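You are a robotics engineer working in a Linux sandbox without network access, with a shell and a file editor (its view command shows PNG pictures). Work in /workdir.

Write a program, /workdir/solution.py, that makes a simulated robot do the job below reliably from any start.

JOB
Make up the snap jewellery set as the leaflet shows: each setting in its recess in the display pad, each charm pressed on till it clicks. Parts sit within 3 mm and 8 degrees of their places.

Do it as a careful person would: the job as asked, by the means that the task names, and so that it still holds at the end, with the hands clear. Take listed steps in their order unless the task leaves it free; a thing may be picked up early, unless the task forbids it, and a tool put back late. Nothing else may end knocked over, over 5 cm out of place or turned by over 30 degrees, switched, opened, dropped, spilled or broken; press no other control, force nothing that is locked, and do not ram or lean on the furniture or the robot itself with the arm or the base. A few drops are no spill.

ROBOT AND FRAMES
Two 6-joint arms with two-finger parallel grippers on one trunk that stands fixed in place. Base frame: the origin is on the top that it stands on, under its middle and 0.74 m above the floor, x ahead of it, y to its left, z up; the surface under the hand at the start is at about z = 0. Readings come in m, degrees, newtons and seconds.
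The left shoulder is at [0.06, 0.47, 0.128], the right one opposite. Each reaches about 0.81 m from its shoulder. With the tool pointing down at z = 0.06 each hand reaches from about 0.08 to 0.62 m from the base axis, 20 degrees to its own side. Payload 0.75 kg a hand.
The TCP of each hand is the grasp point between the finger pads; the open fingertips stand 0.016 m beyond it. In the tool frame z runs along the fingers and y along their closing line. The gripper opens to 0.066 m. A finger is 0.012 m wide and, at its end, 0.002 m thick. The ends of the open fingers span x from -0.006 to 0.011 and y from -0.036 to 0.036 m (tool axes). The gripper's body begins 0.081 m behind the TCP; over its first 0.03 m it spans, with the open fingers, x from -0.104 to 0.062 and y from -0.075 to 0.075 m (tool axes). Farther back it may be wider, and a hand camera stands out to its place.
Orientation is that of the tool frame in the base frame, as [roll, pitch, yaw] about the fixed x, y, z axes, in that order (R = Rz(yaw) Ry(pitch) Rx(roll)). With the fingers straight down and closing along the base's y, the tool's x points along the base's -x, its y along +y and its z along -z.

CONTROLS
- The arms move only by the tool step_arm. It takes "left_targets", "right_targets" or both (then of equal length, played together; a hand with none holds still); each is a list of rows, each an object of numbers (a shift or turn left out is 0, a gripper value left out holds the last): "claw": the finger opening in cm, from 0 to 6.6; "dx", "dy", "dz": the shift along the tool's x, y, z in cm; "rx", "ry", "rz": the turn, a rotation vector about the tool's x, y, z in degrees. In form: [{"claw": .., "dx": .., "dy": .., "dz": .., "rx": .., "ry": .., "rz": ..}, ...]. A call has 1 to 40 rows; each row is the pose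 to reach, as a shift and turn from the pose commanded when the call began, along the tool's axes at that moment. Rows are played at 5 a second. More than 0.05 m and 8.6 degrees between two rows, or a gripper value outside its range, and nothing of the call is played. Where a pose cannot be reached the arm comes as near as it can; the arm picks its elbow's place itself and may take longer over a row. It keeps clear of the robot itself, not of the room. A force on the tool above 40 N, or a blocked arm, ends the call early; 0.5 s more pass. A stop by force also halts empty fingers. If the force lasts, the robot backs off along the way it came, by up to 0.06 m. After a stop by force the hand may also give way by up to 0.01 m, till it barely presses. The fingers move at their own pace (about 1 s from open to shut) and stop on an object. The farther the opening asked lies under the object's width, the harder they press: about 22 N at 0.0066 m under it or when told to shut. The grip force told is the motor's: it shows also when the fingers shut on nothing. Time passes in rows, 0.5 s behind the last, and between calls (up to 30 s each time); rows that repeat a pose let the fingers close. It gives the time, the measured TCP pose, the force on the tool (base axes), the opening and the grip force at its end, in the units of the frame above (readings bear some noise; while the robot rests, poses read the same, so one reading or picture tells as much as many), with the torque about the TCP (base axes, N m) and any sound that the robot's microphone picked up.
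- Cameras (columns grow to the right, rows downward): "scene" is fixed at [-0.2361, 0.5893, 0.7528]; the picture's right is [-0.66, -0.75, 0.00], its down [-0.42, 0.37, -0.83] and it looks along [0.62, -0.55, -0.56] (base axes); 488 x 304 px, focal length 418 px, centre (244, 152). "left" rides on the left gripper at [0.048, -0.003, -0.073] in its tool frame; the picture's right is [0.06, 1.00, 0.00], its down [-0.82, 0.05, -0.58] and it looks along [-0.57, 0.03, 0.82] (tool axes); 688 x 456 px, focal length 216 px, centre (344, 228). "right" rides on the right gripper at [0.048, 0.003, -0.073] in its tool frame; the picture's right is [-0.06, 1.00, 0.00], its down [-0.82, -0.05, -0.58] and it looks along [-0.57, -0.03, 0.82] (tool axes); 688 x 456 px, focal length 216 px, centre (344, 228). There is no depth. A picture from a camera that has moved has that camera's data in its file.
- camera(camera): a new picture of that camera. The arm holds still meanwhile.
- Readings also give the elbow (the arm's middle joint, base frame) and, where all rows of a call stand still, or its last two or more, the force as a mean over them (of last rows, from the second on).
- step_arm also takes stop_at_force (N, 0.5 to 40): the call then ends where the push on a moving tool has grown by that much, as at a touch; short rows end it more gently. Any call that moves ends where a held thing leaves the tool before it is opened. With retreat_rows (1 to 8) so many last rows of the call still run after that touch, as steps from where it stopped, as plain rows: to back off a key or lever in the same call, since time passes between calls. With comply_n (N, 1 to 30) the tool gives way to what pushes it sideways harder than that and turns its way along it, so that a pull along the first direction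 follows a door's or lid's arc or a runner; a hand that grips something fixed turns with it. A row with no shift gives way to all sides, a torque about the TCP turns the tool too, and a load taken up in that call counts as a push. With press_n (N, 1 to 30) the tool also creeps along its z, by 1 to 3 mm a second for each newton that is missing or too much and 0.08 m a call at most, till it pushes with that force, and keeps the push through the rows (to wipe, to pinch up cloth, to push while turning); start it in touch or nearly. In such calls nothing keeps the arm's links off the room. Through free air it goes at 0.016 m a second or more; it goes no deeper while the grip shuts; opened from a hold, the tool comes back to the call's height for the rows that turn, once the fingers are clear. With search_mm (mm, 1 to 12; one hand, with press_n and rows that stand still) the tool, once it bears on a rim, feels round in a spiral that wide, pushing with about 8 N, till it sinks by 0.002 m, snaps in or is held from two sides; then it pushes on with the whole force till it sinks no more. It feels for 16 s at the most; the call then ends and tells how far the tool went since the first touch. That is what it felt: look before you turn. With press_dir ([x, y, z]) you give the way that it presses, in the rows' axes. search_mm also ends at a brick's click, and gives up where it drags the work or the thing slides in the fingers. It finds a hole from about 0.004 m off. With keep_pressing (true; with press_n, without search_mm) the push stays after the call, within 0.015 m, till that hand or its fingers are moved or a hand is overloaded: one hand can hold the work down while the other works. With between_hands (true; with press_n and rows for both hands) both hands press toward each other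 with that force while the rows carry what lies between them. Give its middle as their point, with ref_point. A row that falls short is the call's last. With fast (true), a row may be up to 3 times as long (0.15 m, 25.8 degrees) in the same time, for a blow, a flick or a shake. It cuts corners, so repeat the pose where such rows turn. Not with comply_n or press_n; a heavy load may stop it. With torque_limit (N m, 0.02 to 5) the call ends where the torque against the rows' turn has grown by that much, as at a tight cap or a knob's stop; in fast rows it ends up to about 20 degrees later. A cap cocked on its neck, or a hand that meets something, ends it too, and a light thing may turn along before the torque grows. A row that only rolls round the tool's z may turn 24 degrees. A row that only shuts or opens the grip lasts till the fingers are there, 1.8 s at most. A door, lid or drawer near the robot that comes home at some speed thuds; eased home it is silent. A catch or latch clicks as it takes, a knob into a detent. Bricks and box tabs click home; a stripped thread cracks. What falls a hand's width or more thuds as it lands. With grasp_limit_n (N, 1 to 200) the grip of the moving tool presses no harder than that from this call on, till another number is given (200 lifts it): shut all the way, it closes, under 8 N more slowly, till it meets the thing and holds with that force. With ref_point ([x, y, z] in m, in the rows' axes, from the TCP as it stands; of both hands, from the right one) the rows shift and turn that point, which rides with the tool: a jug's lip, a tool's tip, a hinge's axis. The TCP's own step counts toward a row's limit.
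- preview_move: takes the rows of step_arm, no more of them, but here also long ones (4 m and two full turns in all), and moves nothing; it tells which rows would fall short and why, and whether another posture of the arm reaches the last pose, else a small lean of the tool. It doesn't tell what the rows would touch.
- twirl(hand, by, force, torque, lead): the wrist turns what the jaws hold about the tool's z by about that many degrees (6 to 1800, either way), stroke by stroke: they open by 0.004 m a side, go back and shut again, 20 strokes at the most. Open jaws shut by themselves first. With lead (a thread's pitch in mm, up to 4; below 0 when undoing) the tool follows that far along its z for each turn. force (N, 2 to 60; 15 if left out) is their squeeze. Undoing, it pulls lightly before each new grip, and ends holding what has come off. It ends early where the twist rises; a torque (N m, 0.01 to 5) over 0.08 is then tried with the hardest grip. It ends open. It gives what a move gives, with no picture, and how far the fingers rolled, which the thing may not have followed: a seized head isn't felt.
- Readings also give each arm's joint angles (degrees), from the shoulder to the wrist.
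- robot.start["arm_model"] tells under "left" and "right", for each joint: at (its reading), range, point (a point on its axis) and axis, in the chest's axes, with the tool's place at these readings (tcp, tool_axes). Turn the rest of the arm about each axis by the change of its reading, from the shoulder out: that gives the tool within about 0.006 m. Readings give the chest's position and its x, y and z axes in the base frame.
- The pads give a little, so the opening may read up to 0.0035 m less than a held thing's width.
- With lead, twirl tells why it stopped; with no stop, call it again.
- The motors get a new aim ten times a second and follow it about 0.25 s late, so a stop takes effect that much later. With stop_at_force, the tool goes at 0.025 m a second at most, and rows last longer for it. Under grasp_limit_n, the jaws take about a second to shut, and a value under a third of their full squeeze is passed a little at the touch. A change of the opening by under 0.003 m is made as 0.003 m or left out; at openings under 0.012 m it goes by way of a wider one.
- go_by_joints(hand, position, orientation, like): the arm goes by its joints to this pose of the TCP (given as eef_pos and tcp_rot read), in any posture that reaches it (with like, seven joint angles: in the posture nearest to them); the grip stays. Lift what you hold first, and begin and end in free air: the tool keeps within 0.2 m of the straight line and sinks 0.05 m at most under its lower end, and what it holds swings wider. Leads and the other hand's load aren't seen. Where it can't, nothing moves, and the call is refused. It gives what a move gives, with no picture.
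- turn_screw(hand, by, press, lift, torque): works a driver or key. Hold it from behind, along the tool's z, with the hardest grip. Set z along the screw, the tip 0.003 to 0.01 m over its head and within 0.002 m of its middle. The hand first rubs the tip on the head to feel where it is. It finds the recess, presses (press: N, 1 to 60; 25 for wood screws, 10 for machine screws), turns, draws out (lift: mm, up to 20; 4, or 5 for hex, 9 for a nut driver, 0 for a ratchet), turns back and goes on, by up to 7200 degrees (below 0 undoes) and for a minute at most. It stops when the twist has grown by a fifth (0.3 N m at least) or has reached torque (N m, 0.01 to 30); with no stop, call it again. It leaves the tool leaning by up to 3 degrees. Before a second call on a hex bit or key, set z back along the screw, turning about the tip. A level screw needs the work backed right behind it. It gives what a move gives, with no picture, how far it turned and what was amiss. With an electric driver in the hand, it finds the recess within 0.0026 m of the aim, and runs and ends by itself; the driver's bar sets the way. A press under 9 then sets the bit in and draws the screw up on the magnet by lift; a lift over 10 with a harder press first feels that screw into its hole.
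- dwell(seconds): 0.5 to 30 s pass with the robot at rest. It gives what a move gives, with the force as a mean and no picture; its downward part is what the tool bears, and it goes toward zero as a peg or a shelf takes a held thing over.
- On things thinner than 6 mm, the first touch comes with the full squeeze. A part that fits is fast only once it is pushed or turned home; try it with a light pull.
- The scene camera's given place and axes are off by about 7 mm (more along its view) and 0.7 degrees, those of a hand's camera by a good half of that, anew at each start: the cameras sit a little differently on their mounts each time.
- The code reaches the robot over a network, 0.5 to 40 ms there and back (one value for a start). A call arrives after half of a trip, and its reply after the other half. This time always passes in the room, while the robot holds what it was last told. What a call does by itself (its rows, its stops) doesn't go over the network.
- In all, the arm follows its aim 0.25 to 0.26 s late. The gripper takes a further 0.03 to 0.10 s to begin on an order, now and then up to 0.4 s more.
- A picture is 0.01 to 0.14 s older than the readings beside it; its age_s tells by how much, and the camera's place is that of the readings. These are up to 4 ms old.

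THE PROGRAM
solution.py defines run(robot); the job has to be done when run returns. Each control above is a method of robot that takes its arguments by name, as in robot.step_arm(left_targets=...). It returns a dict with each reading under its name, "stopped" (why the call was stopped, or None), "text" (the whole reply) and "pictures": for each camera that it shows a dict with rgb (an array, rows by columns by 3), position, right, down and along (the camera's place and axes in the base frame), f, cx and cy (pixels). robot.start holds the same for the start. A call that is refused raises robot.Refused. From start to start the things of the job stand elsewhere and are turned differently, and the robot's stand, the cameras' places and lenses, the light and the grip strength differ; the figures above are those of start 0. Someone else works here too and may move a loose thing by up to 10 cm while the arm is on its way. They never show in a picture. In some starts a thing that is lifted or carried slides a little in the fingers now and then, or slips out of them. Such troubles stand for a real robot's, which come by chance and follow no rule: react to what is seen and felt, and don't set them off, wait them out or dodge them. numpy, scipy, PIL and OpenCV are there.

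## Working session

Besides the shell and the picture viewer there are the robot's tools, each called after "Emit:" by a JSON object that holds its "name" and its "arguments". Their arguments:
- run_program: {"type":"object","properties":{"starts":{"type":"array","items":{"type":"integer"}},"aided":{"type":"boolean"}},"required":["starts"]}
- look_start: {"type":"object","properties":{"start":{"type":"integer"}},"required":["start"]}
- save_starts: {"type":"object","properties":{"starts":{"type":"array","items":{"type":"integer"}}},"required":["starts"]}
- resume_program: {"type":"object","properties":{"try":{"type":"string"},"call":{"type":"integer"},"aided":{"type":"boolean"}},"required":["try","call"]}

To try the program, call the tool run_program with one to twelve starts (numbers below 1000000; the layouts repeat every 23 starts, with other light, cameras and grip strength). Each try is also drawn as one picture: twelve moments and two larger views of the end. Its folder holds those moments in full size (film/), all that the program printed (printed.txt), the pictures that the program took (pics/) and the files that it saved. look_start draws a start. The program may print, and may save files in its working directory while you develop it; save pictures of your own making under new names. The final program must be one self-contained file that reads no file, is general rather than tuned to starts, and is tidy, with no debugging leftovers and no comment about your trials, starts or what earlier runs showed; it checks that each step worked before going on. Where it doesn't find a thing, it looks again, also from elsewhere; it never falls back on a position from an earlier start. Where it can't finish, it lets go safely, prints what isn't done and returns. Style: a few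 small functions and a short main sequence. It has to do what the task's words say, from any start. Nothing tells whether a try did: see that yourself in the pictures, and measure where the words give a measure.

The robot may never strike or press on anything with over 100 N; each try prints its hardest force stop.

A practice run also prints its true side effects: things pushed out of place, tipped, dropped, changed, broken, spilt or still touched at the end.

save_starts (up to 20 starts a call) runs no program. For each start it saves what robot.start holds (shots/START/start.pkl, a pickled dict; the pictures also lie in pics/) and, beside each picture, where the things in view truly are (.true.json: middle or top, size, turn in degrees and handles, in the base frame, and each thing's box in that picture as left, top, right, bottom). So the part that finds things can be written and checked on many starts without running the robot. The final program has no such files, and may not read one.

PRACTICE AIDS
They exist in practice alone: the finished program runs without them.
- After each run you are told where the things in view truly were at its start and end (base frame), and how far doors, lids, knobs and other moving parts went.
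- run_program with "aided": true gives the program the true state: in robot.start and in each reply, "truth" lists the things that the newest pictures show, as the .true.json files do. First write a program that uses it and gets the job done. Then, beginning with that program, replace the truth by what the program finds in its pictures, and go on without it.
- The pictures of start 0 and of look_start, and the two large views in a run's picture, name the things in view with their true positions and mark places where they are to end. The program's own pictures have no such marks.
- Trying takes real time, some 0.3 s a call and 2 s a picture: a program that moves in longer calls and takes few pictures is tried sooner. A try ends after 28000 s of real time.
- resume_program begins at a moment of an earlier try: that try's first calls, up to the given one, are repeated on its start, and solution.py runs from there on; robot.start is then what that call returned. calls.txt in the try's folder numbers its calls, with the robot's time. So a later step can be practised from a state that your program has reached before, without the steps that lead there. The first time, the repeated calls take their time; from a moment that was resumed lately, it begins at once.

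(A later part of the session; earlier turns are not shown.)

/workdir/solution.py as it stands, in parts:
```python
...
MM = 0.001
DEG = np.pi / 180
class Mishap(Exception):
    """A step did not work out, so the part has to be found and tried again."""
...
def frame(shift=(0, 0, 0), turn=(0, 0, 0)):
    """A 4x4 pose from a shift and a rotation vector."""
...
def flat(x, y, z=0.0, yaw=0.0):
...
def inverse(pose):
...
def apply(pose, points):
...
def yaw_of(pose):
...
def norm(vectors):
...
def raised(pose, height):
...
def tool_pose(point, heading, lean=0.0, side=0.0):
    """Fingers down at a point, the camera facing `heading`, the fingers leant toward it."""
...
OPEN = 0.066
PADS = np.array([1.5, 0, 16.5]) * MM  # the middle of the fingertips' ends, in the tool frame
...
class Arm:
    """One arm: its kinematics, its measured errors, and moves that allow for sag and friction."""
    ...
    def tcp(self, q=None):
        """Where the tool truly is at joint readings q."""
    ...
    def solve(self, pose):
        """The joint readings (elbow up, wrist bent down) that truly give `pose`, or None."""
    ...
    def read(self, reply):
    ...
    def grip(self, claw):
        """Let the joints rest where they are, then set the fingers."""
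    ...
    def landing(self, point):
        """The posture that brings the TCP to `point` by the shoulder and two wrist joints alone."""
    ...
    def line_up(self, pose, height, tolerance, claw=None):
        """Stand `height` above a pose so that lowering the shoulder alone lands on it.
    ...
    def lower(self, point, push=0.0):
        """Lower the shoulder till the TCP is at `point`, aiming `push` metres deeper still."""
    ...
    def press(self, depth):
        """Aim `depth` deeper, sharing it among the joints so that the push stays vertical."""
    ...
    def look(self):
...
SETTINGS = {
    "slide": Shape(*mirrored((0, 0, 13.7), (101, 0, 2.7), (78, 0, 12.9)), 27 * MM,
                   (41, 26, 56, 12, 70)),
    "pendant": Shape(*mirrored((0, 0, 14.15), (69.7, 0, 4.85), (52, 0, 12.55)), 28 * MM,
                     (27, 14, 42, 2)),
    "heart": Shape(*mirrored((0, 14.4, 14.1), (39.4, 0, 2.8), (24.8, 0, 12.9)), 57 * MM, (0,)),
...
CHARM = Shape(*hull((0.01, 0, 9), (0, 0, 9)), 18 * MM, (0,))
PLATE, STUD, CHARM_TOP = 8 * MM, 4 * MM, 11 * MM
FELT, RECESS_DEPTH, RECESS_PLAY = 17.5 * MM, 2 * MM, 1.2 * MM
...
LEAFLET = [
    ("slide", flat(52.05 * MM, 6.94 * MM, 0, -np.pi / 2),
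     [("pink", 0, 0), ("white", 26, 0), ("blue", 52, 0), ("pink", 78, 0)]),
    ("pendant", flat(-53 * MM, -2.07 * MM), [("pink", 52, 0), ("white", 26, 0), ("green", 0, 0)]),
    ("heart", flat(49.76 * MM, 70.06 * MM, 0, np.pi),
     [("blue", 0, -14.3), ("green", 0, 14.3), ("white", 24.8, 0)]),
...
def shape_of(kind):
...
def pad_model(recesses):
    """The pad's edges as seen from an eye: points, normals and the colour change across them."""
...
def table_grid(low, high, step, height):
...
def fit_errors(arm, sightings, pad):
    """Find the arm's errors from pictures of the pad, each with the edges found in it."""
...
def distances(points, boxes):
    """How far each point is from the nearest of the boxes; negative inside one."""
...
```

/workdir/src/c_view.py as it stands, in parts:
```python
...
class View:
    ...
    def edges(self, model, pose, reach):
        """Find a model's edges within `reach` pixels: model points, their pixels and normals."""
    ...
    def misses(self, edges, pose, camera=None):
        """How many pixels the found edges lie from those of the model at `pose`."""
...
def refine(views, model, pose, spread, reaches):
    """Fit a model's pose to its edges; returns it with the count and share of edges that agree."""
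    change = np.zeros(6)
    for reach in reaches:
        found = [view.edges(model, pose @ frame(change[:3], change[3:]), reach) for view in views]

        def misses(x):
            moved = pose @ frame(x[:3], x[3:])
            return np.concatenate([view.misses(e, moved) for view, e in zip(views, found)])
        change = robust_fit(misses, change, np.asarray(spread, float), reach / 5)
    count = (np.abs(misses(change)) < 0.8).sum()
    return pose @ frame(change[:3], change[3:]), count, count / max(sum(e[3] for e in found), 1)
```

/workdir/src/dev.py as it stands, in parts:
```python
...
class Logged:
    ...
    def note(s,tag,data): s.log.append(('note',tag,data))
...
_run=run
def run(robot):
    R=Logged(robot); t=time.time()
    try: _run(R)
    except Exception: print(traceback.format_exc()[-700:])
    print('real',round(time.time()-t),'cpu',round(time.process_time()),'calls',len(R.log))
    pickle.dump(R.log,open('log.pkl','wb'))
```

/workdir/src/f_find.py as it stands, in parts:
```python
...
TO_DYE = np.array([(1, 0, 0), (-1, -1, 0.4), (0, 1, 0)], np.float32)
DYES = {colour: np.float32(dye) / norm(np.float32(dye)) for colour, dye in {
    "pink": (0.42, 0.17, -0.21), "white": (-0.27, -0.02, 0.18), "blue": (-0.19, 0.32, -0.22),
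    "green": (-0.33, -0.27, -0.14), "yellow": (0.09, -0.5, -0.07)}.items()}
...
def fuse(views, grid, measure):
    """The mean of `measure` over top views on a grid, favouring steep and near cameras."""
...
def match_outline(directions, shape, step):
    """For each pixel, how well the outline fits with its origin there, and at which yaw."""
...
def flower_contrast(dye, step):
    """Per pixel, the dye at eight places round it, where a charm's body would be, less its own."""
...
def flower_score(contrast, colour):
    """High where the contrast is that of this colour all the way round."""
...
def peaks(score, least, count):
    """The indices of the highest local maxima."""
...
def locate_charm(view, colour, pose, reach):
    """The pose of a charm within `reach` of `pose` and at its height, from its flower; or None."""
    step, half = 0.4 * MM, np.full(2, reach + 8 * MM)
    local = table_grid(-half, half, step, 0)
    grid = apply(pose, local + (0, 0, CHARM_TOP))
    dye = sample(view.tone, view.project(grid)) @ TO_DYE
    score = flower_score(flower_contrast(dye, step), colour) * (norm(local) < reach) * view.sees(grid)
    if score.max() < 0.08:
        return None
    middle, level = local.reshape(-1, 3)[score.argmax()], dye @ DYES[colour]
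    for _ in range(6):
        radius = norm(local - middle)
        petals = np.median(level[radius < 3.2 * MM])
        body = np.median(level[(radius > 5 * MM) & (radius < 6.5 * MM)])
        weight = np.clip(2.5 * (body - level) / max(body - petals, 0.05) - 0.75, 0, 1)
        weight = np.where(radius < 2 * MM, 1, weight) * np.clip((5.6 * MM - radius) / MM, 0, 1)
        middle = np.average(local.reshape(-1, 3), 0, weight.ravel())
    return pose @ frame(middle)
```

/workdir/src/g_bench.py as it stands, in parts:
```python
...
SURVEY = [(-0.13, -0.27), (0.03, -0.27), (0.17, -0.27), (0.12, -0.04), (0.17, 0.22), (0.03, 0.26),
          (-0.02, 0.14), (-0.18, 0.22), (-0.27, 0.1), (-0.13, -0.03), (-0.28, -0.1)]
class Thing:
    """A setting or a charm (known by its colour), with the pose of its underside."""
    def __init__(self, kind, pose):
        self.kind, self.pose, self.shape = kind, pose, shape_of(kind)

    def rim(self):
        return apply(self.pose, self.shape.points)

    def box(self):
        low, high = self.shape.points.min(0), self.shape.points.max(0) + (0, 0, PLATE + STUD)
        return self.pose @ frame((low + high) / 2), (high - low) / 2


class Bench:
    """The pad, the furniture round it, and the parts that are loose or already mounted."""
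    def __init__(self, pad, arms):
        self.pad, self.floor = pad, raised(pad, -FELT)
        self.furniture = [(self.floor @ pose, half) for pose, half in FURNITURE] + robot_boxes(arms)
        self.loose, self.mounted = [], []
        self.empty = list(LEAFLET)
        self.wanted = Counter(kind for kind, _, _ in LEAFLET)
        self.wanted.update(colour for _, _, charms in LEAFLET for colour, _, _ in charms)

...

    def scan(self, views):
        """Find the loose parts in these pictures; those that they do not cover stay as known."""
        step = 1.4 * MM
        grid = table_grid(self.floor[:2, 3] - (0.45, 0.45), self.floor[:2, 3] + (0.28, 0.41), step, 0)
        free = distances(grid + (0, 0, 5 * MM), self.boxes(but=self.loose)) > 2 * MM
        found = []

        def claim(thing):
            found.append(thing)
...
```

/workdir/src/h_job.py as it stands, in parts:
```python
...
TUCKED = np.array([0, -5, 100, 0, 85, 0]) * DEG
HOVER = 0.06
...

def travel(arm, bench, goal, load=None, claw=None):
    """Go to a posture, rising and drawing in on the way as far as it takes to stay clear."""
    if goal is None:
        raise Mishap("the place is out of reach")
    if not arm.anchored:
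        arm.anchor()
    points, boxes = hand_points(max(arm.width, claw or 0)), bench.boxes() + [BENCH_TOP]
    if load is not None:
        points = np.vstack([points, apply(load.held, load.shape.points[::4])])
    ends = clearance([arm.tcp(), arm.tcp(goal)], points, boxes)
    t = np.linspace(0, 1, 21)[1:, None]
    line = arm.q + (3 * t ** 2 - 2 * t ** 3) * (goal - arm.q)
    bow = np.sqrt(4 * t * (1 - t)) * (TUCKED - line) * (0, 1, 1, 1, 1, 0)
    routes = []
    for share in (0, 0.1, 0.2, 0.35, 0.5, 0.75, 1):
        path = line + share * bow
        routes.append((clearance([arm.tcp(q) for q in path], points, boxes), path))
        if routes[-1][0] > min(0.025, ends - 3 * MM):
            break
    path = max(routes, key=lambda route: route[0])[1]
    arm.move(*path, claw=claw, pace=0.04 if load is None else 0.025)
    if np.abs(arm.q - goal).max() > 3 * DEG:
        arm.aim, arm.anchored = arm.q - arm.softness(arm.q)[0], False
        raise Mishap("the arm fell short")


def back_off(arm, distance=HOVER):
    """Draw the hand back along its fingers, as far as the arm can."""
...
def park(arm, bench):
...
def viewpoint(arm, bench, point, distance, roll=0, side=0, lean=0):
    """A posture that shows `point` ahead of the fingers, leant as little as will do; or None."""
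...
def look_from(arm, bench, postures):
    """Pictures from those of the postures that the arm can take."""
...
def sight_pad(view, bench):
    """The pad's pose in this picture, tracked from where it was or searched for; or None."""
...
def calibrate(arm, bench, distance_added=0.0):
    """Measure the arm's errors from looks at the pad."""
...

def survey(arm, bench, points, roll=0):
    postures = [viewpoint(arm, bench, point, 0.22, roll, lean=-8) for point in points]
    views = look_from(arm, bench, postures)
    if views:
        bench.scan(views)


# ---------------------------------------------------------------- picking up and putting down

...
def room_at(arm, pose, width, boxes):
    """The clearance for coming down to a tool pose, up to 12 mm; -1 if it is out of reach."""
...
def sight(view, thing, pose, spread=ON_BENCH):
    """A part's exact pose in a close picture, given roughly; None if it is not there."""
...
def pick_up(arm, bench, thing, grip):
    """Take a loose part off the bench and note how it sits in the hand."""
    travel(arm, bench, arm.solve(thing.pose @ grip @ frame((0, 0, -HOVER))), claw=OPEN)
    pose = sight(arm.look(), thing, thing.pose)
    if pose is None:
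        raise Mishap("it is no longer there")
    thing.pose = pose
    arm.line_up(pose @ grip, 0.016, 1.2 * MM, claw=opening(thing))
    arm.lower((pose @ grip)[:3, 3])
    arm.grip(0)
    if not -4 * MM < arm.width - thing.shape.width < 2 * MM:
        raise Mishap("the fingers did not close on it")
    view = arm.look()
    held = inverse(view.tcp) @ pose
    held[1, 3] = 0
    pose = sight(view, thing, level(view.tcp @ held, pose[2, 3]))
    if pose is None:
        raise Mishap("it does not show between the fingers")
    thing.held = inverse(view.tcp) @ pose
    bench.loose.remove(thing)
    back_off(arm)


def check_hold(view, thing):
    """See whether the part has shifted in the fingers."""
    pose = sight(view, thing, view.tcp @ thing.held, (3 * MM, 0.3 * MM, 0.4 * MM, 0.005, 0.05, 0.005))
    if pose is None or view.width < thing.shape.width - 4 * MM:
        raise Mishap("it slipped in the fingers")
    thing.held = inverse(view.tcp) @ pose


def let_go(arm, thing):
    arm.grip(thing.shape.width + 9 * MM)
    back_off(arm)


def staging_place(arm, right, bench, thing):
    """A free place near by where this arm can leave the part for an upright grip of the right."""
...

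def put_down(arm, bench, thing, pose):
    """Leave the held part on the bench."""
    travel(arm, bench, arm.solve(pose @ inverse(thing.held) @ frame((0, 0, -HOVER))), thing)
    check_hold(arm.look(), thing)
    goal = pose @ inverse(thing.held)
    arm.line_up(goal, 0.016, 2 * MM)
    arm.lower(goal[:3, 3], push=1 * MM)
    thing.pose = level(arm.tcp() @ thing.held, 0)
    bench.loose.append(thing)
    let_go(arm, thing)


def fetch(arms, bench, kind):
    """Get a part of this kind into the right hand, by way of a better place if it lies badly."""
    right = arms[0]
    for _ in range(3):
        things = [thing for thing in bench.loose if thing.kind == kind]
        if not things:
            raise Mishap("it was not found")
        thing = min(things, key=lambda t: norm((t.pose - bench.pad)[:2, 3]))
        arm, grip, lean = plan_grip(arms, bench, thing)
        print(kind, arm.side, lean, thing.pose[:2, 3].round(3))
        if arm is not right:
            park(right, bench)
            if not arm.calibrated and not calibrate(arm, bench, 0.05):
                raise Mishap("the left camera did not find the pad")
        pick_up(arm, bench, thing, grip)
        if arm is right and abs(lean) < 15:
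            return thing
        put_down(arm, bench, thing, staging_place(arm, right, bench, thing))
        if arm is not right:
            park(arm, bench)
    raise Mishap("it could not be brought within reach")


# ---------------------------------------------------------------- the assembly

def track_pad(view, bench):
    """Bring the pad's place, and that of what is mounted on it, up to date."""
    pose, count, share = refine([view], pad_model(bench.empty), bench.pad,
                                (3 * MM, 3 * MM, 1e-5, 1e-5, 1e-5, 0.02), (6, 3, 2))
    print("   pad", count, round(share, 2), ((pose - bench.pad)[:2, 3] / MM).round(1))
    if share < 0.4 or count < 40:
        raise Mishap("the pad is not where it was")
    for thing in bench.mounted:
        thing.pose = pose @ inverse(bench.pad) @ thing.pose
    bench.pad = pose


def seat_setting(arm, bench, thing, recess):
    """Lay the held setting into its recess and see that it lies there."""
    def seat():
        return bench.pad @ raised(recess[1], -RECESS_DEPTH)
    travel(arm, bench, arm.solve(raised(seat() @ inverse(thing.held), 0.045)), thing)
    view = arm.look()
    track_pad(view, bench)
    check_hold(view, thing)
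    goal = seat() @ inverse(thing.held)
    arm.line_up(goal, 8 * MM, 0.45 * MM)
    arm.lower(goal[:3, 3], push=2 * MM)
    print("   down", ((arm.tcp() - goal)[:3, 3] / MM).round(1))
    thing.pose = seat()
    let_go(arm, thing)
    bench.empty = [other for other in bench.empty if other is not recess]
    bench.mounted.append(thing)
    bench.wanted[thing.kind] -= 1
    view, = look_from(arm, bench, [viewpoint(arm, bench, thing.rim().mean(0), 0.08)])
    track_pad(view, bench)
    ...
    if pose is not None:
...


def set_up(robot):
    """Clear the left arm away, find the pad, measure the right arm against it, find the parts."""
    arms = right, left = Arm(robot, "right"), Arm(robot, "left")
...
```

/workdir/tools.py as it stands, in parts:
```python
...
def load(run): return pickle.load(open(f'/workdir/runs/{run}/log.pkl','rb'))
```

```bash
cd /workdir && python - <<'EOF'
def sub(f,a,b):
    s=open(f).read(); assert s.count(a)==1,(f,a,s.count(a)); open(f,'w').write(s.replace(a,b))
sub('src/c_view.py','''    count = (np.abs(misses(change)) < 0.8).sum()
''','''    pixels_per_mm = views[0].f * MM / norm(views[0].pose[:3, 3] - pose[:3, 3])
    count = (np.abs(misses(change)) < max(0.8, 0.6 * pixels_per_mm)).sum()
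''')
sub('src/f_find.py','''    if score.max() < 0.08:
''','''    if score.max() < 0.03:
''')
s=open('src/g_bench.py').read()
i=s.index('    def scan(')
s=s[:i]+'''    def surface(self, points):
        """The points moved up or down onto the bench top or the pad's felt."""
        on_pad = (np.abs(apply(inverse(self.pad), points)[..., :2]) < (0.086, 0.116)).all(-1)
        return np.concatenate([points[..., :2], FELT * on_pad[..., None]], -1)

    def scan(self, views, low, high):
        """Find anew the loose parts that lie between two corners."""
        step = 1.4 * MM
        grid = self.surface(table_grid(low - 0.05, high + 0.05, step, 0))
        found = [thing for thing in self.loose if (thing.middle()[:2] < low).any()
                 or (thing.middle()[:2] > high).any()]
        known = self.furniture + [thing.box() for thing in found + self.mounted]
        free = distances(grid + (0, 0, 5 * MM), known) > 2 * MM
        missing = self.wanted - Counter(thing.kind for thing in found)

        def cover(rim):
            inside = np.zeros(free.shape, np.uint8)
            cells = ((rim - grid[0, 0])[:, 1::-1] / step).round().astype(np.int32)
            cv2.fillConvexPoly(inside, cv2.convexHull(cells), 1)
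            return cv2.dilate(inside, np.ones((5, 5))) > 0

        directions = fuse(views, grid + (0, 0, PLATE), edge_directions).astype(np.float32)
        off_pad = grid[..., 2] == 0
        for kind, shape in SETTINGS.items():
            for _ in range(missing[kind]):
                score, yaw = match_outline(directions * (free & off_pad)[..., None], shape, step)
                for index in peaks(score * free, 0.68, 1):
                    found.append(Thing(kind, flat(*grid[index], yaw[index])))
                    free &= ~cover(found[-1].rim())
                    print("   found", kind, grid[index].round(3), round(float(score[index]), 2))
        contrast = flower_contrast(fuse(views, grid + (0, 0, CHARM_TOP), lambda t: t @ TO_DYE), step)
        for colour in DYES:
            score = flower_score(contrast, colour) * free
            for index in peaks(score, 0.1, missing[colour]):
                found.append(Thing(colour, flat(*grid[index])))
                free &= ~cover(found[-1].rim())
                print("   found", colour, grid[index].round(3), round(float(score[index]), 2))
        self.loose = found
'''
s=s.replace('''    def box(self):''','''    def middle(self):
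        return self.rim().mean(0)

    def box(self):''')
s=s.replace('''        self.kind, self.pose, self.shape = kind, pose, shape_of(kind)
''','''        self.kind, self.pose, self.shape = kind, pose, shape_of(kind)
        self.held = None  # its pose in the tool frame, while it is in a hand
''')
s=s.replace('''        self.empty = list(LEAFLET)
''','''        self.empty, self.trouble_spot = list(LEAFLET), pad[:3, 3]
''')
open('src/g_bench.py','w').write(s)

s=open('src/h_job.py').read()
i=s.index('def survey('); j=s.index('# ---------------------------------------------------------------- picking')
head=s[:i]+'''def survey(arm, bench, roll=0):
    """Look over the whole bench for the loose parts."""
    points = apply(bench.floor, [(x, y, 0) for x, y in SURVEY])
    views = look_from(arm, bench, [viewpoint(arm, bench, p, 0.22, roll, lean=-8) for p in points])
    if views:
        bench.scan(views, bench.floor[:2, 3] - 0.4, bench.floor[:2, 3] + (0.23, 0.36))


def look_round(arm, bench, point):
    """Look for the loose parts near one point, from several sides."""
    points = bench.surface(point + np.array([(-0.05, 0, 0), (0.03, 0.05, 0), (0.03, -0.05, 0)]))
    views = look_from(arm, bench, [viewpoint(arm, bench, p, 0.17, roll)
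                                   for p, roll in zip(points, (0, 40, -40))])
    if views:
        bench.scan(views, point[:2] - 0.13, point[:2] + 0.13)


'''
open('src/h_move.py','w').write(head)
k=s.index('# ---------------------------------------------------------------- the assembly')
open('src/i_pick.py','w').write(s[j:k])
import os; os.remove('src/h_job.py')
sub('src/i_pick.py','''    travel(arm, bench, arm.solve(thing.pose @ grip @ frame((0, 0, -HOVER))), claw=OPEN)
''','''    bench.trouble_spot = thing.middle()
    travel(arm, bench, arm.solve(thing.pose @ grip @ frame((0, 0, -HOVER))), claw=OPEN)
''')
sub('src/i_pick.py','''    bench.loose.remove(thing)
    back_off(arm)
''','''    bench.loose.remove(thing)
    arm.load = thing
    back_off(arm)
''')
sub('src/i_pick.py','''def check_hold(view, thing):
    """See whether the part has shifted in the fingers."""
''','''def check_hold(view, thing):
    """See whether the part has shifted in the fingers."""
    before = thing.held
''')
sub('src/i_pick.py','''        raise Mishap("it slipped in the fingers")
    thing.held = inverse(view.tcp) @ pose
''','''        raise Mishap("it slipped in the fingers")
    thing.held = inverse(view.tcp) @ pose
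    print("   held", ((thing.held - before)[:3, 3] / MM).round(1), (thing.held[:3, 3] / MM).round(1))
''')
sub('src/i_pick.py','''def let_go(arm, thing):
    arm.grip(thing.shape.width + 9 * MM)
    back_off(arm)
''','''def let_go(arm, rise=HOVER):
    width, arm.load = arm.load.shape.width, None
    arm.grip(width + 8 * MM)
    back_off(arm, rise)
''')
sub('src/i_pick.py','''def put_down(arm, bench, thing, pose):
    """Leave the held part on the bench."""
    travel(arm, bench, arm.solve(pose @ inverse(thing.held) @ frame((0, 0, -HOVER))), thing)
''','''def put_down(arm, right, bench):
    """Leave the held part on the bench, handy for the right arm."""
    thing = arm.load
    pose = staging_place(arm, right, bench, thing)
    travel(arm, bench, arm.solve(pose @ inverse(thing.held) @ frame((0, 0, -HOVER))))
''')
sub('src/i_pick.py','''    let_go(arm, thing)
''','''    let_go(arm)
''')
sub('src/i_pick.py','''        put_down(arm, bench, thing, staging_place(arm, right, bench, thing))
''','''        put_down(arm, right, bench)
''')
sub('src/h_move.py','''def travel(arm, bench, goal, load=None, claw=None):''','''def travel(arm, bench, goal, claw=None):''')
sub('src/h_move.py','''    if load is not None:
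        points = np.vstack([points, apply(load.held, load.shape.points[::4])])
''','''    if arm.load:
        points = np.vstack([points, apply(arm.load.held, arm.load.shape.points[::4])])
''')
sub('src/h_move.py','pace=0.04 if load is None else 0.025','pace=0.025 if arm.load else 0.04')
EOF
cat > src/j_job.py <<'EOF'
# ---------------------------------------------------------------- the assembly

IN_RECESS = (MM, MM, 1e-5, 1e-5, 1e-5, 0.02)
ATTEMPTS = 6


def track_pad(view, bench):
    """Bring the pad's place, and that of what is mounted on it, up to date."""
    pose, count, share = refine([view], pad_model(bench.empty), bench.pad,
                                (3 * MM, 3 * MM, 1e-5, 1e-5, 1e-5, 0.02), (6, 3, 2))
    print("   pad", count, round(share, 2), ((pose - bench.pad)[:2, 3] / MM).round(1))
    if share < 0.4 or count < 40:
        raise Mishap("the pad is not where it was")
    for thing in bench.mounted:
        thing.pose = pose @ inverse(bench.pad) @ thing.pose
    bench.pad = pose


def look_at_pad(arm, bench, point):
    posture = viewpoint(arm, bench, point, 0.08)
    travel(arm, bench, posture, claw=OPEN)
    view = arm.look()
    track_pad(view, bench)
    return view


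def seat_setting(arm, bench, recess):
    """Lay the held setting into its recess and see that it lies there."""
    setting, place = arm.load, raised(recess[1], -RECESS_DEPTH)
    travel(arm, bench, arm.solve(raised(bench.pad @ place @ inverse(setting.held), 0.04)))
    view = arm.look()
    track_pad(view, bench)
    check_hold(view, setting)
    goal = bench.pad @ place @ inverse(setting.held)
    arm.line_up(raised(goal, RECESS_DEPTH), 6 * MM, 0.4 * MM)
    arm.lower(goal[:3, 3], push=2 * MM)
    print("   down", ((arm.tcp() - goal)[:3, 3] / MM).round(1), arm.push)
    if arm.tcp()[2, 3] > goal[2, 3] + MM:
        arm.press(4 * MM)
        print("   down", ((arm.tcp() - goal)[:3, 3] / MM).round(1), arm.push)
    sunk = arm.tcp()[2, 3] < goal[2, 3] + MM
    setting.pose = bench.pad @ place
    bench.loose.append(setting)
    let_go(arm)
    view = look_at_pad(arm, bench, setting.middle())
    pose = sight(view, setting, bench.pad @ place)
    if pose is None:
        raise Mishap("it does not show in its recess")
    setting.pose = pose
    off = norm(setting.rim() - apply(bench.pad @ place, setting.shape.points)).max()
    print("   seated", round(off / MM, 1), ((inverse(bench.pad @ place) @ pose)[:2, 3] / MM).round(1))
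    if off > RECESS_PLAY + (0.8 * MM if sunk else 0):
        setting.pose = raised(pose, RECESS_DEPTH)
        raise Mishap("it rests on the rim of its recess")
    bench.empty = [other for other in bench.empty if other is not recess]
    bench.mount(setting)
    return setting


def roomiest(arm, bench, setting, seat, held, width):
    """The turn about a stud that leaves the fingers the most room, with the least wrist roll."""
    boxes, options = bench.boxes(but=[setting]), []
    for turn in np.arange(0, 2 * np.pi, 15 * DEG):
        pose = seat @ flat(0, 0, 0, turn) @ inverse(held)
        room = min(room_at(arm, pose, width, boxes), 7 * MM)
        if room > 0:
            options.append((0.7 * abs(arm.solve(pose)[5]) - room / MM, turn))
    if not options:
        raise Mishap("the stud is out of reach")
    return flat(0, 0, 0, min(options)[1]) @ inverse(held)


def press_home(arm, most, goal):
    """Push down in steps till the charm snaps or the push has reached `most` newtons."""
    for _ in range(most // 4):
        print("      ", ((arm.tcp() - goal)[:3, 3] / MM).round(1), arm.push, arm.snapped)
        if arm.snapped or arm.push > most - 2:
            break
        arm.press(4 * MM)
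    print("     =", ((arm.tcp() - goal)[:3, 3] / MM).round(1), arm.push, arm.snapped)


def press_with_tips(arm, bench, charm):
    """Press on the charm's top with the shut fingers."""
    arm.grip(0)
    goal = tool_pose(apply(charm.pose, (0, 0, CHARM_TOP)), yaw_of(arm.tcp()) + np.pi) @ frame(-PADS)
    arm.line_up(goal, 8 * MM, 0.7 * MM)
    arm.lower(goal[:3, 3], push=2 * MM)
    press_home(arm, 32, goal)
    back_off(arm, 0.03)


def mount_charm(arm, bench, setting, x, y):
    """Set the held charm on a stud and press it on till it snaps."""
    charm, stud = arm.load, flat(x * MM, y * MM, PLATE)
    hold = roomiest(arm, bench, setting, setting.pose @ stud, charm.held, CHARM.width + 8 * MM)
    stud = stud @ hold @ charm.held
    travel(arm, bench, arm.solve(raised(setting.pose @ stud @ inverse(charm.held), 0.04)
                                 @ frame((-0.025, 0, 0))))
    view = arm.look()
    track_pad(view, bench)
    check_hold(view, charm)
    pose = sight(view, setting, setting.pose, IN_RECESS)
    if pose is not None:
        print("   set", ((pose - setting.pose)[:2, 3] / MM).round(1))
        setting.pose = pose
    goal = setting.pose @ stud @ inverse(charm.held)
    arm.snapped = False
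    arm.line_up(raised(goal, 2.5 * MM), 6.5 * MM, 0.45 * MM)
    print("   above", ((arm.landing_miss(raised(goal, 2.5 * MM))) / MM).round(1), "roll", round(arm.q[5] / DEG))
    arm.lower(goal[:3, 3], push=2 * MM)
    press_home(arm, 20, goal)
    charm.pose = setting.pose @ stud
    bench.loose.append(charm)
    let_go(arm, 0.03)
    if not arm.snapped:
        press_with_tips(arm, bench, charm)
    if not arm.snapped:
        raise Mishap("it did not snap on")
    bench.mount(charm)


def recover(arms, bench):
    """After a mishap: put down what is still held, draw back and see where things lie."""
    right, left = arms
    for arm in arms:
        if arm.load:
            bench.trouble_spot = arm.tcp()[:3, 3]
            if arm.width > arm.load.shape.width - 4 * MM:
                back_off(arm, 0.03)
                put_down(arm, right, bench)
            arm.load = None
        if arm.tcp()[2, 3] < 0.06:
            arm.grip(arm.width + 8 * MM)
            back_off(arm)
    if np.abs(left.q - TUCKED).max() > 20 * DEG:
        park(left, bench)
    look_round(right, bench, bench.trouble_spot)


def fit_part(arms, bench, kind, fit, *where):
    """Fetch a part and fit it, looking for it again and starting over when that goes wrong."""
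    for attempt in range(ATTEMPTS):
        try:
            if attempt:
                recover(arms, bench)
            if not any(thing.kind == kind for thing in bench.loose):
                survey(arms[0], bench, (0, 45, -45)[attempt % 3])
            fetch(arms, bench, kind)
            return fit(arms[0], bench, *where)
        except (Mishap, arms[0].robot.Refused) as trouble:
            print(f"!!! {kind}: {trouble}")
    raise Mishap(f"the {kind} part could not be fitted")


def set_up(robot):
    """Clear the left arm away, find the pad, measure the right arm against it, find the parts."""
    arms = right, left = Arm(robot, "right"), Arm(robot, "left")
    bench = Bench(flat(0.33, -0.2, FELT), arms)
    if left.tcp()[1, 3] < 0.3:
        park(left, bench)
    view, = look_from(right, bench, [viewpoint(right, bench, bench.pad[:3, 3], 0.26, 45)])
    pose = sight_pad(view, bench)
    pad = flat(pose[0, 3], pose[1, 3], FELT, 0 if abs(yaw_of(pose)) < 7 * DEG else yaw_of(pose))
    fit_errors(right, [(view, view.edges(pad_model(LEAFLET), pose, 2))], pad)
    calibrate(right, Bench(pad, arms))
    bench = Bench(pad, arms)
    robot.note('calib', (right.errors, bench.pad))
    survey(right, bench)
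    return arms, bench


def run(robot):
    arms, bench = set_up(robot)
    settings = [fit_part(arms, bench, recess[0], seat_setting, recess) for recess in LEAFLET]
    for setting, (_, _, charms) in zip(settings, LEAFLET):
        for colour, x, y in charms:
            fit_part(arms, bench, colour, mount_charm, setting, x, y)
    look_at_pad(arms[0], bench, bench.pad[:3, 3])
    print("ALL DONE")
EOF
python - <<'EOF'
def sub(f,a,b):
    s=open(f).read(); assert s.count(a)==1,(f,a,s.count(a)); open(f,'w').write(s.replace(a,b))
sub('/workdir/src/g_bench.py','''    def surface(self''','''    def mount(self, thing):
        self.loose.remove(thing)
        self.mounted.append(thing)
        self.wanted[thing.kind] -= 1

    def surface(self''')
open('/workdir/src/dev.py','a').write('''
Arm.landing_miss=lambda s,p:(s.tcp(s.landing(p[:3,3])*(0,1,0,0,0,0)+s.q*(1,0,1,1,1,1))-p)[:3,3]
''')
sub('/workdir/src/dev.py','''    print('real',''','''    for l in printed: 
        if l.startswith('!!!') or l.startswith('ALL'): _print(l)
    _print('real',''')
sub('/workdir/src/dev.py','''def run(robot):
    R=Logged(robot); t=time.time()
''','''_print=print; printed=[]
def print(*a):
    l=' '.join(map(str,a)); printed.append(l); _print(f'[{sum(x[0]!="note" for x in CUR[0].log)-1}]' if CUR else '',l) if CUR else _print(l)
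CUR=[]
def run(robot):
    R=Logged(robot); t=time.time(); CUR.append(R)
''')
sub('/workdir/src/dev.py','''    for l in printed: ''','''    _print('\\n'*3+'.'*1500)
    for l in printed: ''')
EOF
sed -i "s/'.'\*1500/' '*1500/" src/dev.py
./build.sh "" && grep -n "thing)" src/i_pick.py | head -20; python -m pyflakes solution.py 2>/dev/null | head
```

```text
9:def opening(thing):
24:def plan_grip(arms, bench, thing):
37:        room = room_at(arm, pose, opening(thing), boxes)
63:    arm.line_up(pose @ grip, 0.016, 1.2 * MM, claw=opening(thing))
75:    bench.loose.remove(thing)
80:def check_hold(view, thing):
96:def staging_place(arm, right, bench, thing):
109:                        and room_at(arm, pose @ inverse(thing.held), opening(thing), boxes) > gap / 2
111:                                        opening(thing), boxes) > gap / 2 for heading in (0, np.pi))):
119:    pose = staging_place(arm, right, bench, thing)
121:    check_hold(arm.look(), thing)
126:    bench.loose.append(thing)
138:        arm, grip, lean = plan_grip(arms, bench, thing)
```

Emit:
{"name": "run_program", "arguments": {"starts": [1,2,3,5,6,8], "aided": true}}

```text
start 1: the program ran to its end; ended at 345 s after 224 calls; force stops 0; side effects: none; picture: runs/012_start1/film.png
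truly, at the start (base frame, m): hair slide middle [0.41, 0.018, 0.006], turned -95.0 degrees; long pendant middle [0.167, -0.184, 0.006], turned -70.0 degrees; heart brooch middle [0.305, 0.036, 0.006], turned -165.0 degrees; drop earring middle [0.147, 0.076, 0.006], turned -123.0 degrees; drop earring middle [0.292, -0.42, 0.006], turned -104.0 degrees; pink snap charm middle [0.152, -0.32, 0.006], turned -154.0 degrees; white snap charm middle [0.399, -0.457, 0.006], turned -90.0 degrees; blue snap charm middle [0.256, -0.201, 0.006], turned 172.0 degrees; pink snap charm middle [0.248, -0.508, 0.006], turned -135.0 degrees; green snap charm middle [0.269, -0.343, 0.006], turned -102.0 degrees; white snap charm middle [0.478, -0.378, 0.006], turned 166.0 degrees; pink snap charm middle [0.559, -0.445, 0.006], turned 17.0 degrees; blue snap charm middle [0.223, -0.303, 0.006], turned -23.0 degrees; green snap charm middle [0.361, -0.5, 0.006], turned 140.0 degrees; white snap charm middle [0.504, -0.43, 0.006], turned 155.0 degrees; yellow snap charm middle [0.204, -0.371, 0.006], turned 64.0 degrees
truly, at the end (base frame, m): hair slide middle [0.427, -0.225, 0.022], turned -90.0 degrees; long pendant middle [0.352, -0.19, 0.021], turned -90.0 degrees; heart brooch middle [0.414, -0.116, 0.023], turned -90.0 degrees; drop earring middle [0.147, 0.076, 0.006], turned -123.0 degrees; drop earring middle [0.292, -0.42, 0.006], turned -104.0 degrees; pink snap charm middle [0.152, -0.32, 0.006], turned -154.0 degrees; blue snap charm middle [0.256, -0.201, 0.006], turned 172.0 degrees; blue snap charm middle [0.223, -0.303, 0.006], turned -23.0 degrees; moulding base plate middle [0.375, 0.374, 0.033], turned -90.0 degrees; mould box leaflet middle [0.639, 0.374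, 0.133], turned -90.0 degrees; corner post middle [0.438, 0.239, 0.022], turned -90.0 degrees; display pad middle [0.375, -0.188, 0.009], turned -90.0 degrees; heart master middle [0.254, 0.262, 0.006], turned -105.0 degrees; corner post middle [0.493, 0.211, 0.022], turned 180.0 degrees; corner post middle [0.438, 0.184, 0.022], turned 0.0 degrees; long wall middle [0.38, 0.159, 0.024], turned -90.0 degrees
0.254 -0.208  0.   ] 0.43
[224]    found blue [ 0.222 -0.311  0.   ] 0.16
[224]    found green [ 0.361 -0.507  0.   ] 0.36
[224]    found green [ 0.268 -0.35   0.   ] 0.22
[224]    found yellow [ 0.308 -0.48   0.   ] 0.43
[224]    found yellow [ 0.204 -0.379  0.   ] 0.35
[224] !!! heart: it was not found
[224] Traceback (most recent call last):
  File "solution.py", line 1221, in run
    try: _run(R)
         ~~~~^^^
  File "solution.py", line 1188, in run
    settings = [fit_part(arms, bench, recess[0], seat_setting, recess) for recess in LEAFLET]
                ~~~~~~~~^^^^^^^^^^^^^^^^^^^^^^^^^^^^^^^^^^^^^^^^^^^^^^
  File "solution.py", line 1166, in fit_part
    raise Mishap(f"the {kind} part could not be fitted")
<run_path>.Mishap: the heart part could not be fitted




                                                                                                                                                                                                                                                                                                                                                                                                                                                                                                                                                                                                                                                                                                                                                                                                                                                                                                                                                                                                                                                                                                                                                                                                                                                 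                                                                                                                                                                                                                                                                                                           
!!! heart: it does not show in its recess
!!! heart: it is no longer there
!!! heart: it was not found
!!! heart: it was not found
!!! heart: it was not found
!!! heart: it was not found
real 621 cpu 86 calls 319

start 2: the program ran to its end; ended at 521 s after 318 calls; force stops 0; side effects: none; picture: runs/012_start2/film.png
truly, at the start (base frame, m): hair slide middle [0.532, 0.068, 0.006], turned -177.0 degrees; long pendant middle [0.142, -0.077, 0.006], turned -2.0 degrees; heart brooch middle [0.393, 0.014, 0.006], turned -145.0 degrees; drop earring middle [0.477, 0.157, 0.006], turned 3.0 degrees; drop earring middle [0.503, -0.238, 0.006], turned -22.0 degrees; pink snap charm middle [0.236, -0.261, 0.006], turned -91.0 degrees; white snap charm middle [0.353, -0.352, 0.006], turned 50.0 degrees; blue snap charm middle [0.441, -0.336, 0.006], turned -165.0 degrees; pink snap charm middle [0.495, -0.095, 0.006], turned -9.0 degrees; green snap charm middle [0.256, -0.025, 0.006], turned -102.0 degrees; white snap charm middle [0.451, -0.454, 0.006], turned 174.0 degrees; pink snap charm middle [0.298, -0.36, 0.006], turned -57.0 degrees; blue snap charm middle [0.511, -0.543, 0.006], turned 66.0 degrees; green snap charm middle [0.478, -0.363, 0.006], turned 96.0 degrees; white snap charm middle [0.251, -0.115, 0.006], turned -154.0 degrees; yellow snap charm middle [0.173, -0.233, 0.006], turned 80.0 degrees
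truly, at the end (base frame, m): hair slide middle [0.426, -0.226, 0.022], turned -91.0 degrees; long pendant middle [0.352, -0.19, 0.021], turned -91.0 degrees; heart brooch middle [0.411, -0.118, 0.021], turned -90.0 degrees; drop earring middle [0.477, 0.157, 0.006], turned 3.0 degrees; drop earring middle [0.335, -0.129, 0.022], turned -90.0 degrees; pink snap charm middle [0.236, -0.261, 0.006], turned -91.0 degrees; white snap charm middle [0.353, -0.352, 0.006], turned 50.0 degrees; pink snap charm middle [0.495, -0.095, 0.006], turned -9.0 degrees; green snap charm middle [0.256, -0.025, 0.006], turned -102.0 degrees; pink snap charm middle [0.298, -0.36, 0.006], turned -57.0 degrees; blue snap charm middle [0.511, -0.543, 0.006], turned 66.0 degrees; white snap charm middle [0.251, -0.115, 0.006], turned -154.0 degrees; yellow snap charm middle [0.173, -0.233, 0.006], turned 80.0 degrees; yellow snap charm middle [0.179, -0.337, 0.006], turned 94.0 degrees; jewellery set leaflet middle [0.64, -0.185, 0.133], turned -90.0 degrees; moulding base plate middle [0.375, 0.374, 0.033], turned -90.0 degrees
 way to grip it
[318] Traceback (most recent call last):
  File "solution.py", line 1221, in run
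    try: _run(R)
         ~~~~^^^
  File "solution.py", line 1188, in run
    settings = [fit_part(arms, bench, recess[0], seat_setting, recess) for recess in LEAFLET]
                ~~~~~~~~^^^^^^^^^^^^^^^^^^^^^^^^^^^^^^^^^^^^^^^^^^^^^^
  File "solution.py", line 1166, in fit_part
    raise Mishap(f"the {kind} part could not be fitted")
<run_path>.Mishap: the earring part could not be fitted




                                                                                                                                                                                                                                                                                                                                                                                                                                                                                                                                                                                                                                                                                                                                                                                                                                                                                                                                                                                                                                                                                                                                                                                                                                                                                                                                                                                                                                                                                                                                                            
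!!! slide: the place is out of reach
!!! slide: the arm fell short
!!! slide: it rests on the rim of its recess
!!! pendant: the fingers did not close on it
!!! pendant: it is no longer there
!!! pendant: it rests on the rim of its recess
!!! earring: it does not show between the fingers
!!! earring: no way to grip it
!!! earring: no way to grip it
!!! earring: no way to grip it
!!! earring: no way to grip it
!!! earring: no way to grip it
!!! earring: no way to grip it
real 829 cpu 76 calls 418

start 3: the program ran to its end; ended at 421 s after 274 calls; force stops 0; side effects: none; picture: runs/012_start3/film.png
truly, at the start (base frame, m): hair slide middle [0.222, -0.027, 0.006], turned 177.0 degrees; long pendant middle [0.404, 0.07, 0.006], turned -86.0 degrees; heart brooch middle [0.363, 0.003, 0.006], turned -90.0 degrees; drop earring middle [0.221, 0.066, 0.006], turned -175.0 degrees; drop earring middle [0.317, 0.07, 0.006], turned -85.0 degrees; pink snap charm middle [0.236, -0.247, 0.006], turned 5.0 degrees; white snap charm middle [0.563, -0.443, 0.006], turned -141.0 degrees; blue snap charm middle [0.357, -0.348, 0.006], turned 81.0 degrees; pink snap charm middle [0.391, -0.502, 0.006], turned 146.0 degrees; green snap charm middle [0.177, -0.238, 0.006], turned -85.0 degrees; white snap charm middle [0.318, -0.381, 0.006], turned -126.0 degrees; pink snap charm middle [0.472, -0.347, 0.006], turned -164.0 degrees; blue snap charm middle [0.213, -0.172, 0.006], turned -20.0 degrees; green snap charm middle [0.233, -0.375, 0.006], turned 79.0 degrees; white snap charm middle [0.318, -0.463, 0.006], turned 45.0 degrees; yellow snap charm middle [0.172, -0.352, 0.006], turned 44.0 degrees
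truly, at the end (base frame, m): hair slide middle [0.427, -0.226, 0.021], turned -90.0 degrees; long pendant middle [0.354, -0.19, 0.022], turned -90.0 degrees; heart brooch middle [0.414, -0.118, 0.023], turned -90.0 degrees; drop earring middle [0.221, 0.066, 0.006], turned -175.0 degrees; drop earring middle [0.317, 0.07, 0.006], turned -85.0 degrees; pink snap charm middle [0.236, -0.247, 0.006], turned 5.0 degrees; green snap charm middle [0.177, -0.238, 0.006], turned -85.0 degrees; white snap charm middle [0.318, -0.381, 0.006], turned -126.0 degrees; blue snap charm middle [0.213, -0.172, 0.006], turned -20.0 degrees; green snap charm middle [0.233, -0.375, 0.006], turned 79.0 degrees; yellow snap charm middle [0.172, -0.352, 0.006], turned 44.0 degrees; yellow snap charm middle [0.25, -0.314, 0.006], turned -176.0 degrees; moulding base plate middle [0.375, 0.374, 0.033], turned -90.0 degrees; mould box leaflet middle [0.639, 0.374, 0.133], turned -90.0 degrees; heart master middle [0.254, 0.262, 0.006], turned -105.0 degrees; corner post middle [0.493, 0.212, 0.022], turned -180.0 degrees
 -0.182  0.   ] 0.39
[274]    found blue [ 0.35  -0.358  0.   ] 0.32
[274]    found green [ 0.172 -0.248  0.   ] 0.43
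[274]    found green [ 0.227 -0.385  0.   ] 0.35
[274]    found yellow [ 0.167 -0.363  0.   ] 0.3
[274]    found yellow [ 0.244 -0.325  0.   ] 0.23
[274] !!! heart: it was not found
[274] Traceback (most recent call last):
  File "solution.py", line 1221, in run
    try: _run(R)
         ~~~~^^^
  File "solution.py", line 1188, in run
    settings = [fit_part(arms, bench, recess[0], seat_setting, recess) for recess in LEAFLET]
                ~~~~~~~~^^^^^^^^^^^^^^^^^^^^^^^^^^^^^^^^^^^^^^^^^^^^^^
  File "solution.py", line 1166, in fit_part
    raise Mishap(f"the {kind} part could not be fitted")
<run_path>.Mishap: the heart part could not be fitted




                                                                                                                                                                                                                                                                                                                                                                                                                                                                                                                                                                                                                                                                                                                                                                                                                                                                                                                                                                                                                                                                                                                                                                                                                                                                                                                                                                                                                                                                                                                                                            
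!!! heart: the pad is not where it was
!!! heart: it does not show in its recess
!!! heart: it was not found
!!! heart: it was not found
!!! heart: it was not found
!!! heart: it was not found
real 778 cpu 98 calls 382

start 5: the program ran to its end; ended at 150 s after 85 calls; force stops 0; side effects: none; picture: runs/012_start5/film.png
truly, at the start (base frame, m): hair slide middle [0.491, 0.028, 0.006], turned -102.0 degrees; long pendant middle [0.382, -0.006, 0.006], turned 175.0 degrees; heart brooch middle [0.233, -0.114, 0.006], turned -121.0 degrees; drop earring middle [0.188, -0.019, 0.006], turned 70.0 degrees; drop earring middle [0.32, 0.011, 0.006], turned 113.0 degrees; pink snap charm middle [0.347, -0.539, 0.006], turned 153.0 degrees; white snap charm middle [0.186, -0.346, 0.006], turned -85.0 degrees; blue snap charm middle [0.272, -0.545, 0.006], turned -153.0 degrees; pink snap charm middle [0.28, -0.381, 0.006], turned -170.0 degrees; green snap charm middle [0.377, -0.382, 0.006], turned -82.0 degrees; white snap charm middle [0.219, -0.281, 0.006], turned -130.0 degrees; pink snap charm middle [0.353, -0.42, 0.006], turned 127.0 degrees; blue snap charm middle [0.539, -0.445, 0.006], turned 165.0 degrees; green snap charm middle [0.387, -0.468, 0.006], turned 59.0 degrees; white snap charm middle [0.488, -0.163, 0.006], turned -2.0 degrees; yellow snap charm middle [0.197, -0.215, 0.006], turned 138.0 degrees
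truly, at the end (base frame, m): hair slide middle [0.491, 0.028, 0.006], turned -102.0 degrees; long pendant middle [0.382, -0.006, 0.006], turned 175.0 degrees; heart brooch middle [0.233, -0.114, 0.006], turned -121.0 degrees; drop earring middle [0.188, -0.019, 0.006], turned 70.0 degrees; drop earring middle [0.32, 0.011, 0.006], turned 113.0 degrees; white snap charm middle [0.186, -0.346, 0.006], turned -85.0 degrees; white snap charm middle [0.219, -0.281, 0.006], turned -130.0 degrees; yellow snap charm middle [0.197, -0.215, 0.006], turned 138.0 degrees; yellow snap charm middle [0.495, -0.234, 0.006], turned 61.0 degrees; corner post middle [0.438, 0.129, 0.022], turned 0.0 degrees; long wall middle [0.38, 0.159, 0.024], turned -90.0 degrees; corner post middle [0.438, 0.184, 0.022], turned 0.0 degrees; display pad middle [0.375, -0.188, 0.009], turned -90.0 degrees; long wall middle [0.35, 0.159, 0.024], turned -90.0 degrees; corner post middle [0.493, 0.211, 0.022], turned 180.0 degrees; jewellery set leaflet middle [0.639, -0.188, 0.133], turned -90.0 degrees
7]
[77]    sight slide 82 0.79
[77] !!! slide: the place is out of reach
[83]    found slide [0.506 0.045 0.   ] 0.92
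[83]    found pendant [ 0.39  -0.001  0.   ] 0.94
[83] slide right 22 [0.506 0.045]
[85]    sight slide 97 0.93
[85] !!! slide: the place is out of reach
[85] Traceback (most recent call last):
  File "solution.py", line 1221, in run
    try: _run(R)
         ~~~~^^^
  File "solution.py", line 1188, in run
    settings = [fit_part(arms, bench, recess[0], seat_setting, recess) for recess in LEAFLET]
                ~~~~~~~~^^^^^^^^^^^^^^^^^^^^^^^^^^^^^^^^^^^^^^^^^^^^^^
  File "solution.py", line 1166, in fit_part
    raise Mishap(f"the {kind} part could not be fitted")
<run_path>.Mishap: the slide part could not be fitted




                                                                                                                                                                                                                                                                                                                                                                                                                                                                                                                                                                                                                                                                                                                                                                                                                                                                                                                                                                                                                                                                                                                                                                                                                                                                                                                                                                                                                                                                                                                                                            
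!!! slide: the place is out of reach
!!! slide: the place is out of reach
!!! slide: the place is out of reach
!!! slide: the place is out of reach
!!! slide: the place is out of reach
!!! slide: the place is out of reach
real 263 cpu 45 calls 129

start 6: the program ran to its end; ended at 624 s after 417 calls; force stops 0; side effects: none; picture: runs/012_start6/film.png
truly, at the start (base frame, m): hair slide middle [0.472, 0.029, 0.006], turned -66.0 degrees; long pendant middle [0.26, 0.021, 0.006], turned -2.0 degrees; heart brooch middle [0.355, 0.025, 0.006], turned 26.0 degrees; drop earring middle [0.186, -0.227, 0.006], turned 56.0 degrees; drop earring middle [0.215, -0.31, 0.006], turned -70.0 degrees; pink snap charm middle [0.249, -0.139, 0.006], turned -17.0 degrees; white snap charm middle [0.398, -0.346, 0.006], turned 153.0 degrees; blue snap charm middle [0.455, -0.569, 0.006], turned 36.0 degrees; pink snap charm middle [0.42, -0.407, 0.006], turned -30.0 degrees; green snap charm middle [0.088, -0.311, 0.006], turned -96.0 degrees; white snap charm middle [0.59, -0.479, 0.006], turned -42.0 degrees; blue snap charm middle [0.499, -0.165, 0.006], turned 166.0 degrees; white snap charm middle [0.317, -0.4, 0.006], turned -180.0 degrees; yellow snap charm middle [0.373, -0.448, 0.006], turned 52.0 degrees; moulding base plate middle [0.375, 0.374, 0.033], turned -90.0 degrees; mould box leaflet middle [0.639, 0.374, 0.133], turned -90.0 degrees
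truly, at the end (base frame, m): hair slide middle [0.427, -0.226, 0.021], turned -90.0 degrees; long pendant middle [0.352, -0.19, 0.021], turned -91.0 degrees; heart brooch middle [0.411, -0.118, 0.021], turned -92.0 degrees; drop earring middle [0.335, -0.128, 0.021], turned -90.0 degrees; drop earring middle [0.336, -0.25, 0.023], turned -89.0 degrees; pink snap charm middle [0.249, -0.139, 0.006], turned -17.0 degrees; white snap charm middle [0.398, -0.346, 0.006], turned 153.0 degrees; blue snap charm middle [0.455, -0.569, 0.006], turned 36.0 degrees; pink snap charm middle [0.42, -0.407, 0.006], turned -30.0 degrees; green snap charm middle [0.088, -0.311, 0.006], turned -96.0 degrees; white snap charm middle [0.59, -0.479, 0.006], turned -42.0 degrees; pink snap charm middle [0.483, -0.356, 0.006], turned 68.0 degrees; blue snap charm middle [0.499, -0.165, 0.006], turned 166.0 degrees; white snap charm middle [0.317, -0.4, 0.006], turned -180.0 degrees; yellow snap charm middle [0.503, -0.306, 0.006], turned -175.0 degrees; yellow snap charm middle [0.373, -0.448, 0.006], turned 52.0 degrees
 0.497 -0.264  0.   ] 0.29
[417]    found yellow [ 0.365 -0.443  0.   ] 0.44
[417]    found yellow [ 0.322 -0.246  0.018] 0.38
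[417] !!! earring: it was not found
[417] Traceback (most recent call last):
  File "solution.py", line 1221, in run
    try: _run(R)
         ~~~~^^^
  File "solution.py", line 1188, in run
    settings = [fit_part(arms, bench, recess[0], seat_setting, recess) for recess in LEAFLET]
                ~~~~~~~~^^^^^^^^^^^^^^^^^^^^^^^^^^^^^^^^^^^^^^^^^^^^^^
  File "solution.py", line 1166, in fit_part
    raise Mishap(f"the {kind} part could not be fitted")
<run_path>.Mishap: the earring part could not be fitted




                                                                                                                                                                                                                                                                                                                                                                                                                                                                                                                                                                                                                                                                                                                                                                                                                                                                                                                                                                                                                                                                                                                                                                                                                                                                                                                                                                                                                                                                                                                                                            
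!!! slide: the fingers did not close on it
!!! pendant: it rests on the rim of its recess
!!! heart: the pad is not where it was
!!! earring: it rests on the rim of its recess
!!! earring: it was not found
!!! earring: it was not found
!!! earring: it was not found
!!! earring: it was not found
!!! earring: it was not found
real 1084 cpu 103 calls 558

start 8: the program ran to its end; ended at 380 s after 248 calls; force stops 0; side effects: sj brooch is still touched; picture: runs/012_start8/film.png
truly, at the start (base frame, m): hair slide middle [0.434, 0.065, 0.006], turned 175.0 degrees; long pendant middle [0.331, -0.004, 0.006], turned -89.0 degrees; heart brooch middle [0.26, -0.072, 0.006], turned -22.0 degrees; drop earring middle [0.079, -0.043, 0.006], turned 38.0 degrees; drop earring middle [0.104, -0.211, 0.006], turned -148.0 degrees; pink snap charm middle [0.13, -0.356, 0.006], turned 80.0 degrees; white snap charm middle [0.396, -0.212, 0.006], turned 55.0 degrees; blue snap charm middle [0.313, -0.483, 0.006], turned -154.0 degrees; pink snap charm middle [-0.022, -0.31, 0.006], turned 45.0 degrees; green snap charm middle [0.292, -0.387, 0.006], turned 163.0 degrees; white snap charm middle [0.353, -0.38, 0.006], turned 93.0 degrees; pink snap charm middle [0.207, -0.481, 0.006], turned 15.0 degrees; blue snap charm middle [0.337, -0.533, 0.006], turned 119.0 degrees; green snap charm middle [0.533, -0.541, 0.006], turned -165.0 degrees; white snap charm middle [0.395, -0.549, 0.006], turned 50.0 degrees; yellow snap charm middle [0.383, -0.42, 0.006], turned 164.0 degrees
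truly, at the end (base frame, m): hair slide middle [0.327, -0.275, 0.022], turned -90.0 degrees; long pendant middle [0.252, -0.24, 0.021], turned -90.0 degrees; heart brooch middle [0.311, -0.167, 0.059], turned -90.0 degrees; drop earring middle [0.079, -0.043, 0.006], turned 38.0 degrees; drop earring middle [0.104, -0.211, 0.006], turned -148.0 degrees; pink snap charm middle [0.13, -0.356, 0.006], turned 80.0 degrees; white snap charm middle [0.396, -0.212, 0.006], turned 55.0 degrees; pink snap charm middle [-0.022, -0.31, 0.006], turned 45.0 degrees; white snap charm middle [0.353, -0.38, 0.006], turned 93.0 degrees; pink snap charm middle [0.207, -0.481, 0.006], turned 15.0 degrees; green snap charm middle [0.533, -0.541, 0.006], turned -165.0 degrees; yellow snap charm middle [0.383, -0.42, 0.006], turned 164.0 degrees; yellow snap charm middle [0.328, -0.098, 0.006], turned -3.0 degrees; display pad middle [0.275, -0.238, 0.009], turned -90.0 degrees; jewellery set leaflet middle [0.54, -0.227, 0.133], turned -89.0 degrees; mould box leaflet middle [0.539, 0.324, 0.133], turned -90.0 degrees
46
[238]    found yellow [ 0.322 -0.098  0.   ] 0.4
[238] heart right 0 [ 0.249 -0.059]
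[240]    sight heart 43 0.63
[245]    sight heart 46 0.84
[248]    pad 44 0.28 [ 0.5 -0.1]
[248] !!! heart: the pad is not where it was
[248] Traceback (most recent call last):
  File "solution.py", line 1221, in run
    try: _run(R)
         ~~~~^^^
  File "solution.py", line 1188, in run
    settings = [fit_part(arms, bench, recess[0], seat_setting, recess) for recess in LEAFLET]
                ~~~~~~~~^^^^^^^^^^^^^^^^^^^^^^^^^^^^^^^^^^^^^^^^^^^^^^
  File "solution.py", line 1166, in fit_part
    raise Mishap(f"the {kind} part could not be fitted")
<run_path>.Mishap: the heart part could not be fitted




                                                                                                                                                                                                                                                                                                                                                                                                                                                                                                                                                                                                                                                                                                                                                                                                                                                                                                                                                                                                                                                                                                                                                                                                                                                                                                                                                                                                                                                                                                                                                            
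!!! pendant: it is no longer there
!!! heart: the pad is not where it was
!!! heart: the pad is not where it was
!!! heart: the pad is not where it was
!!! heart: the pad is not where it was
!!! heart: the pad is not where it was
!!! heart: the pad is not where it was
real 640 cpu 56 calls 329
```

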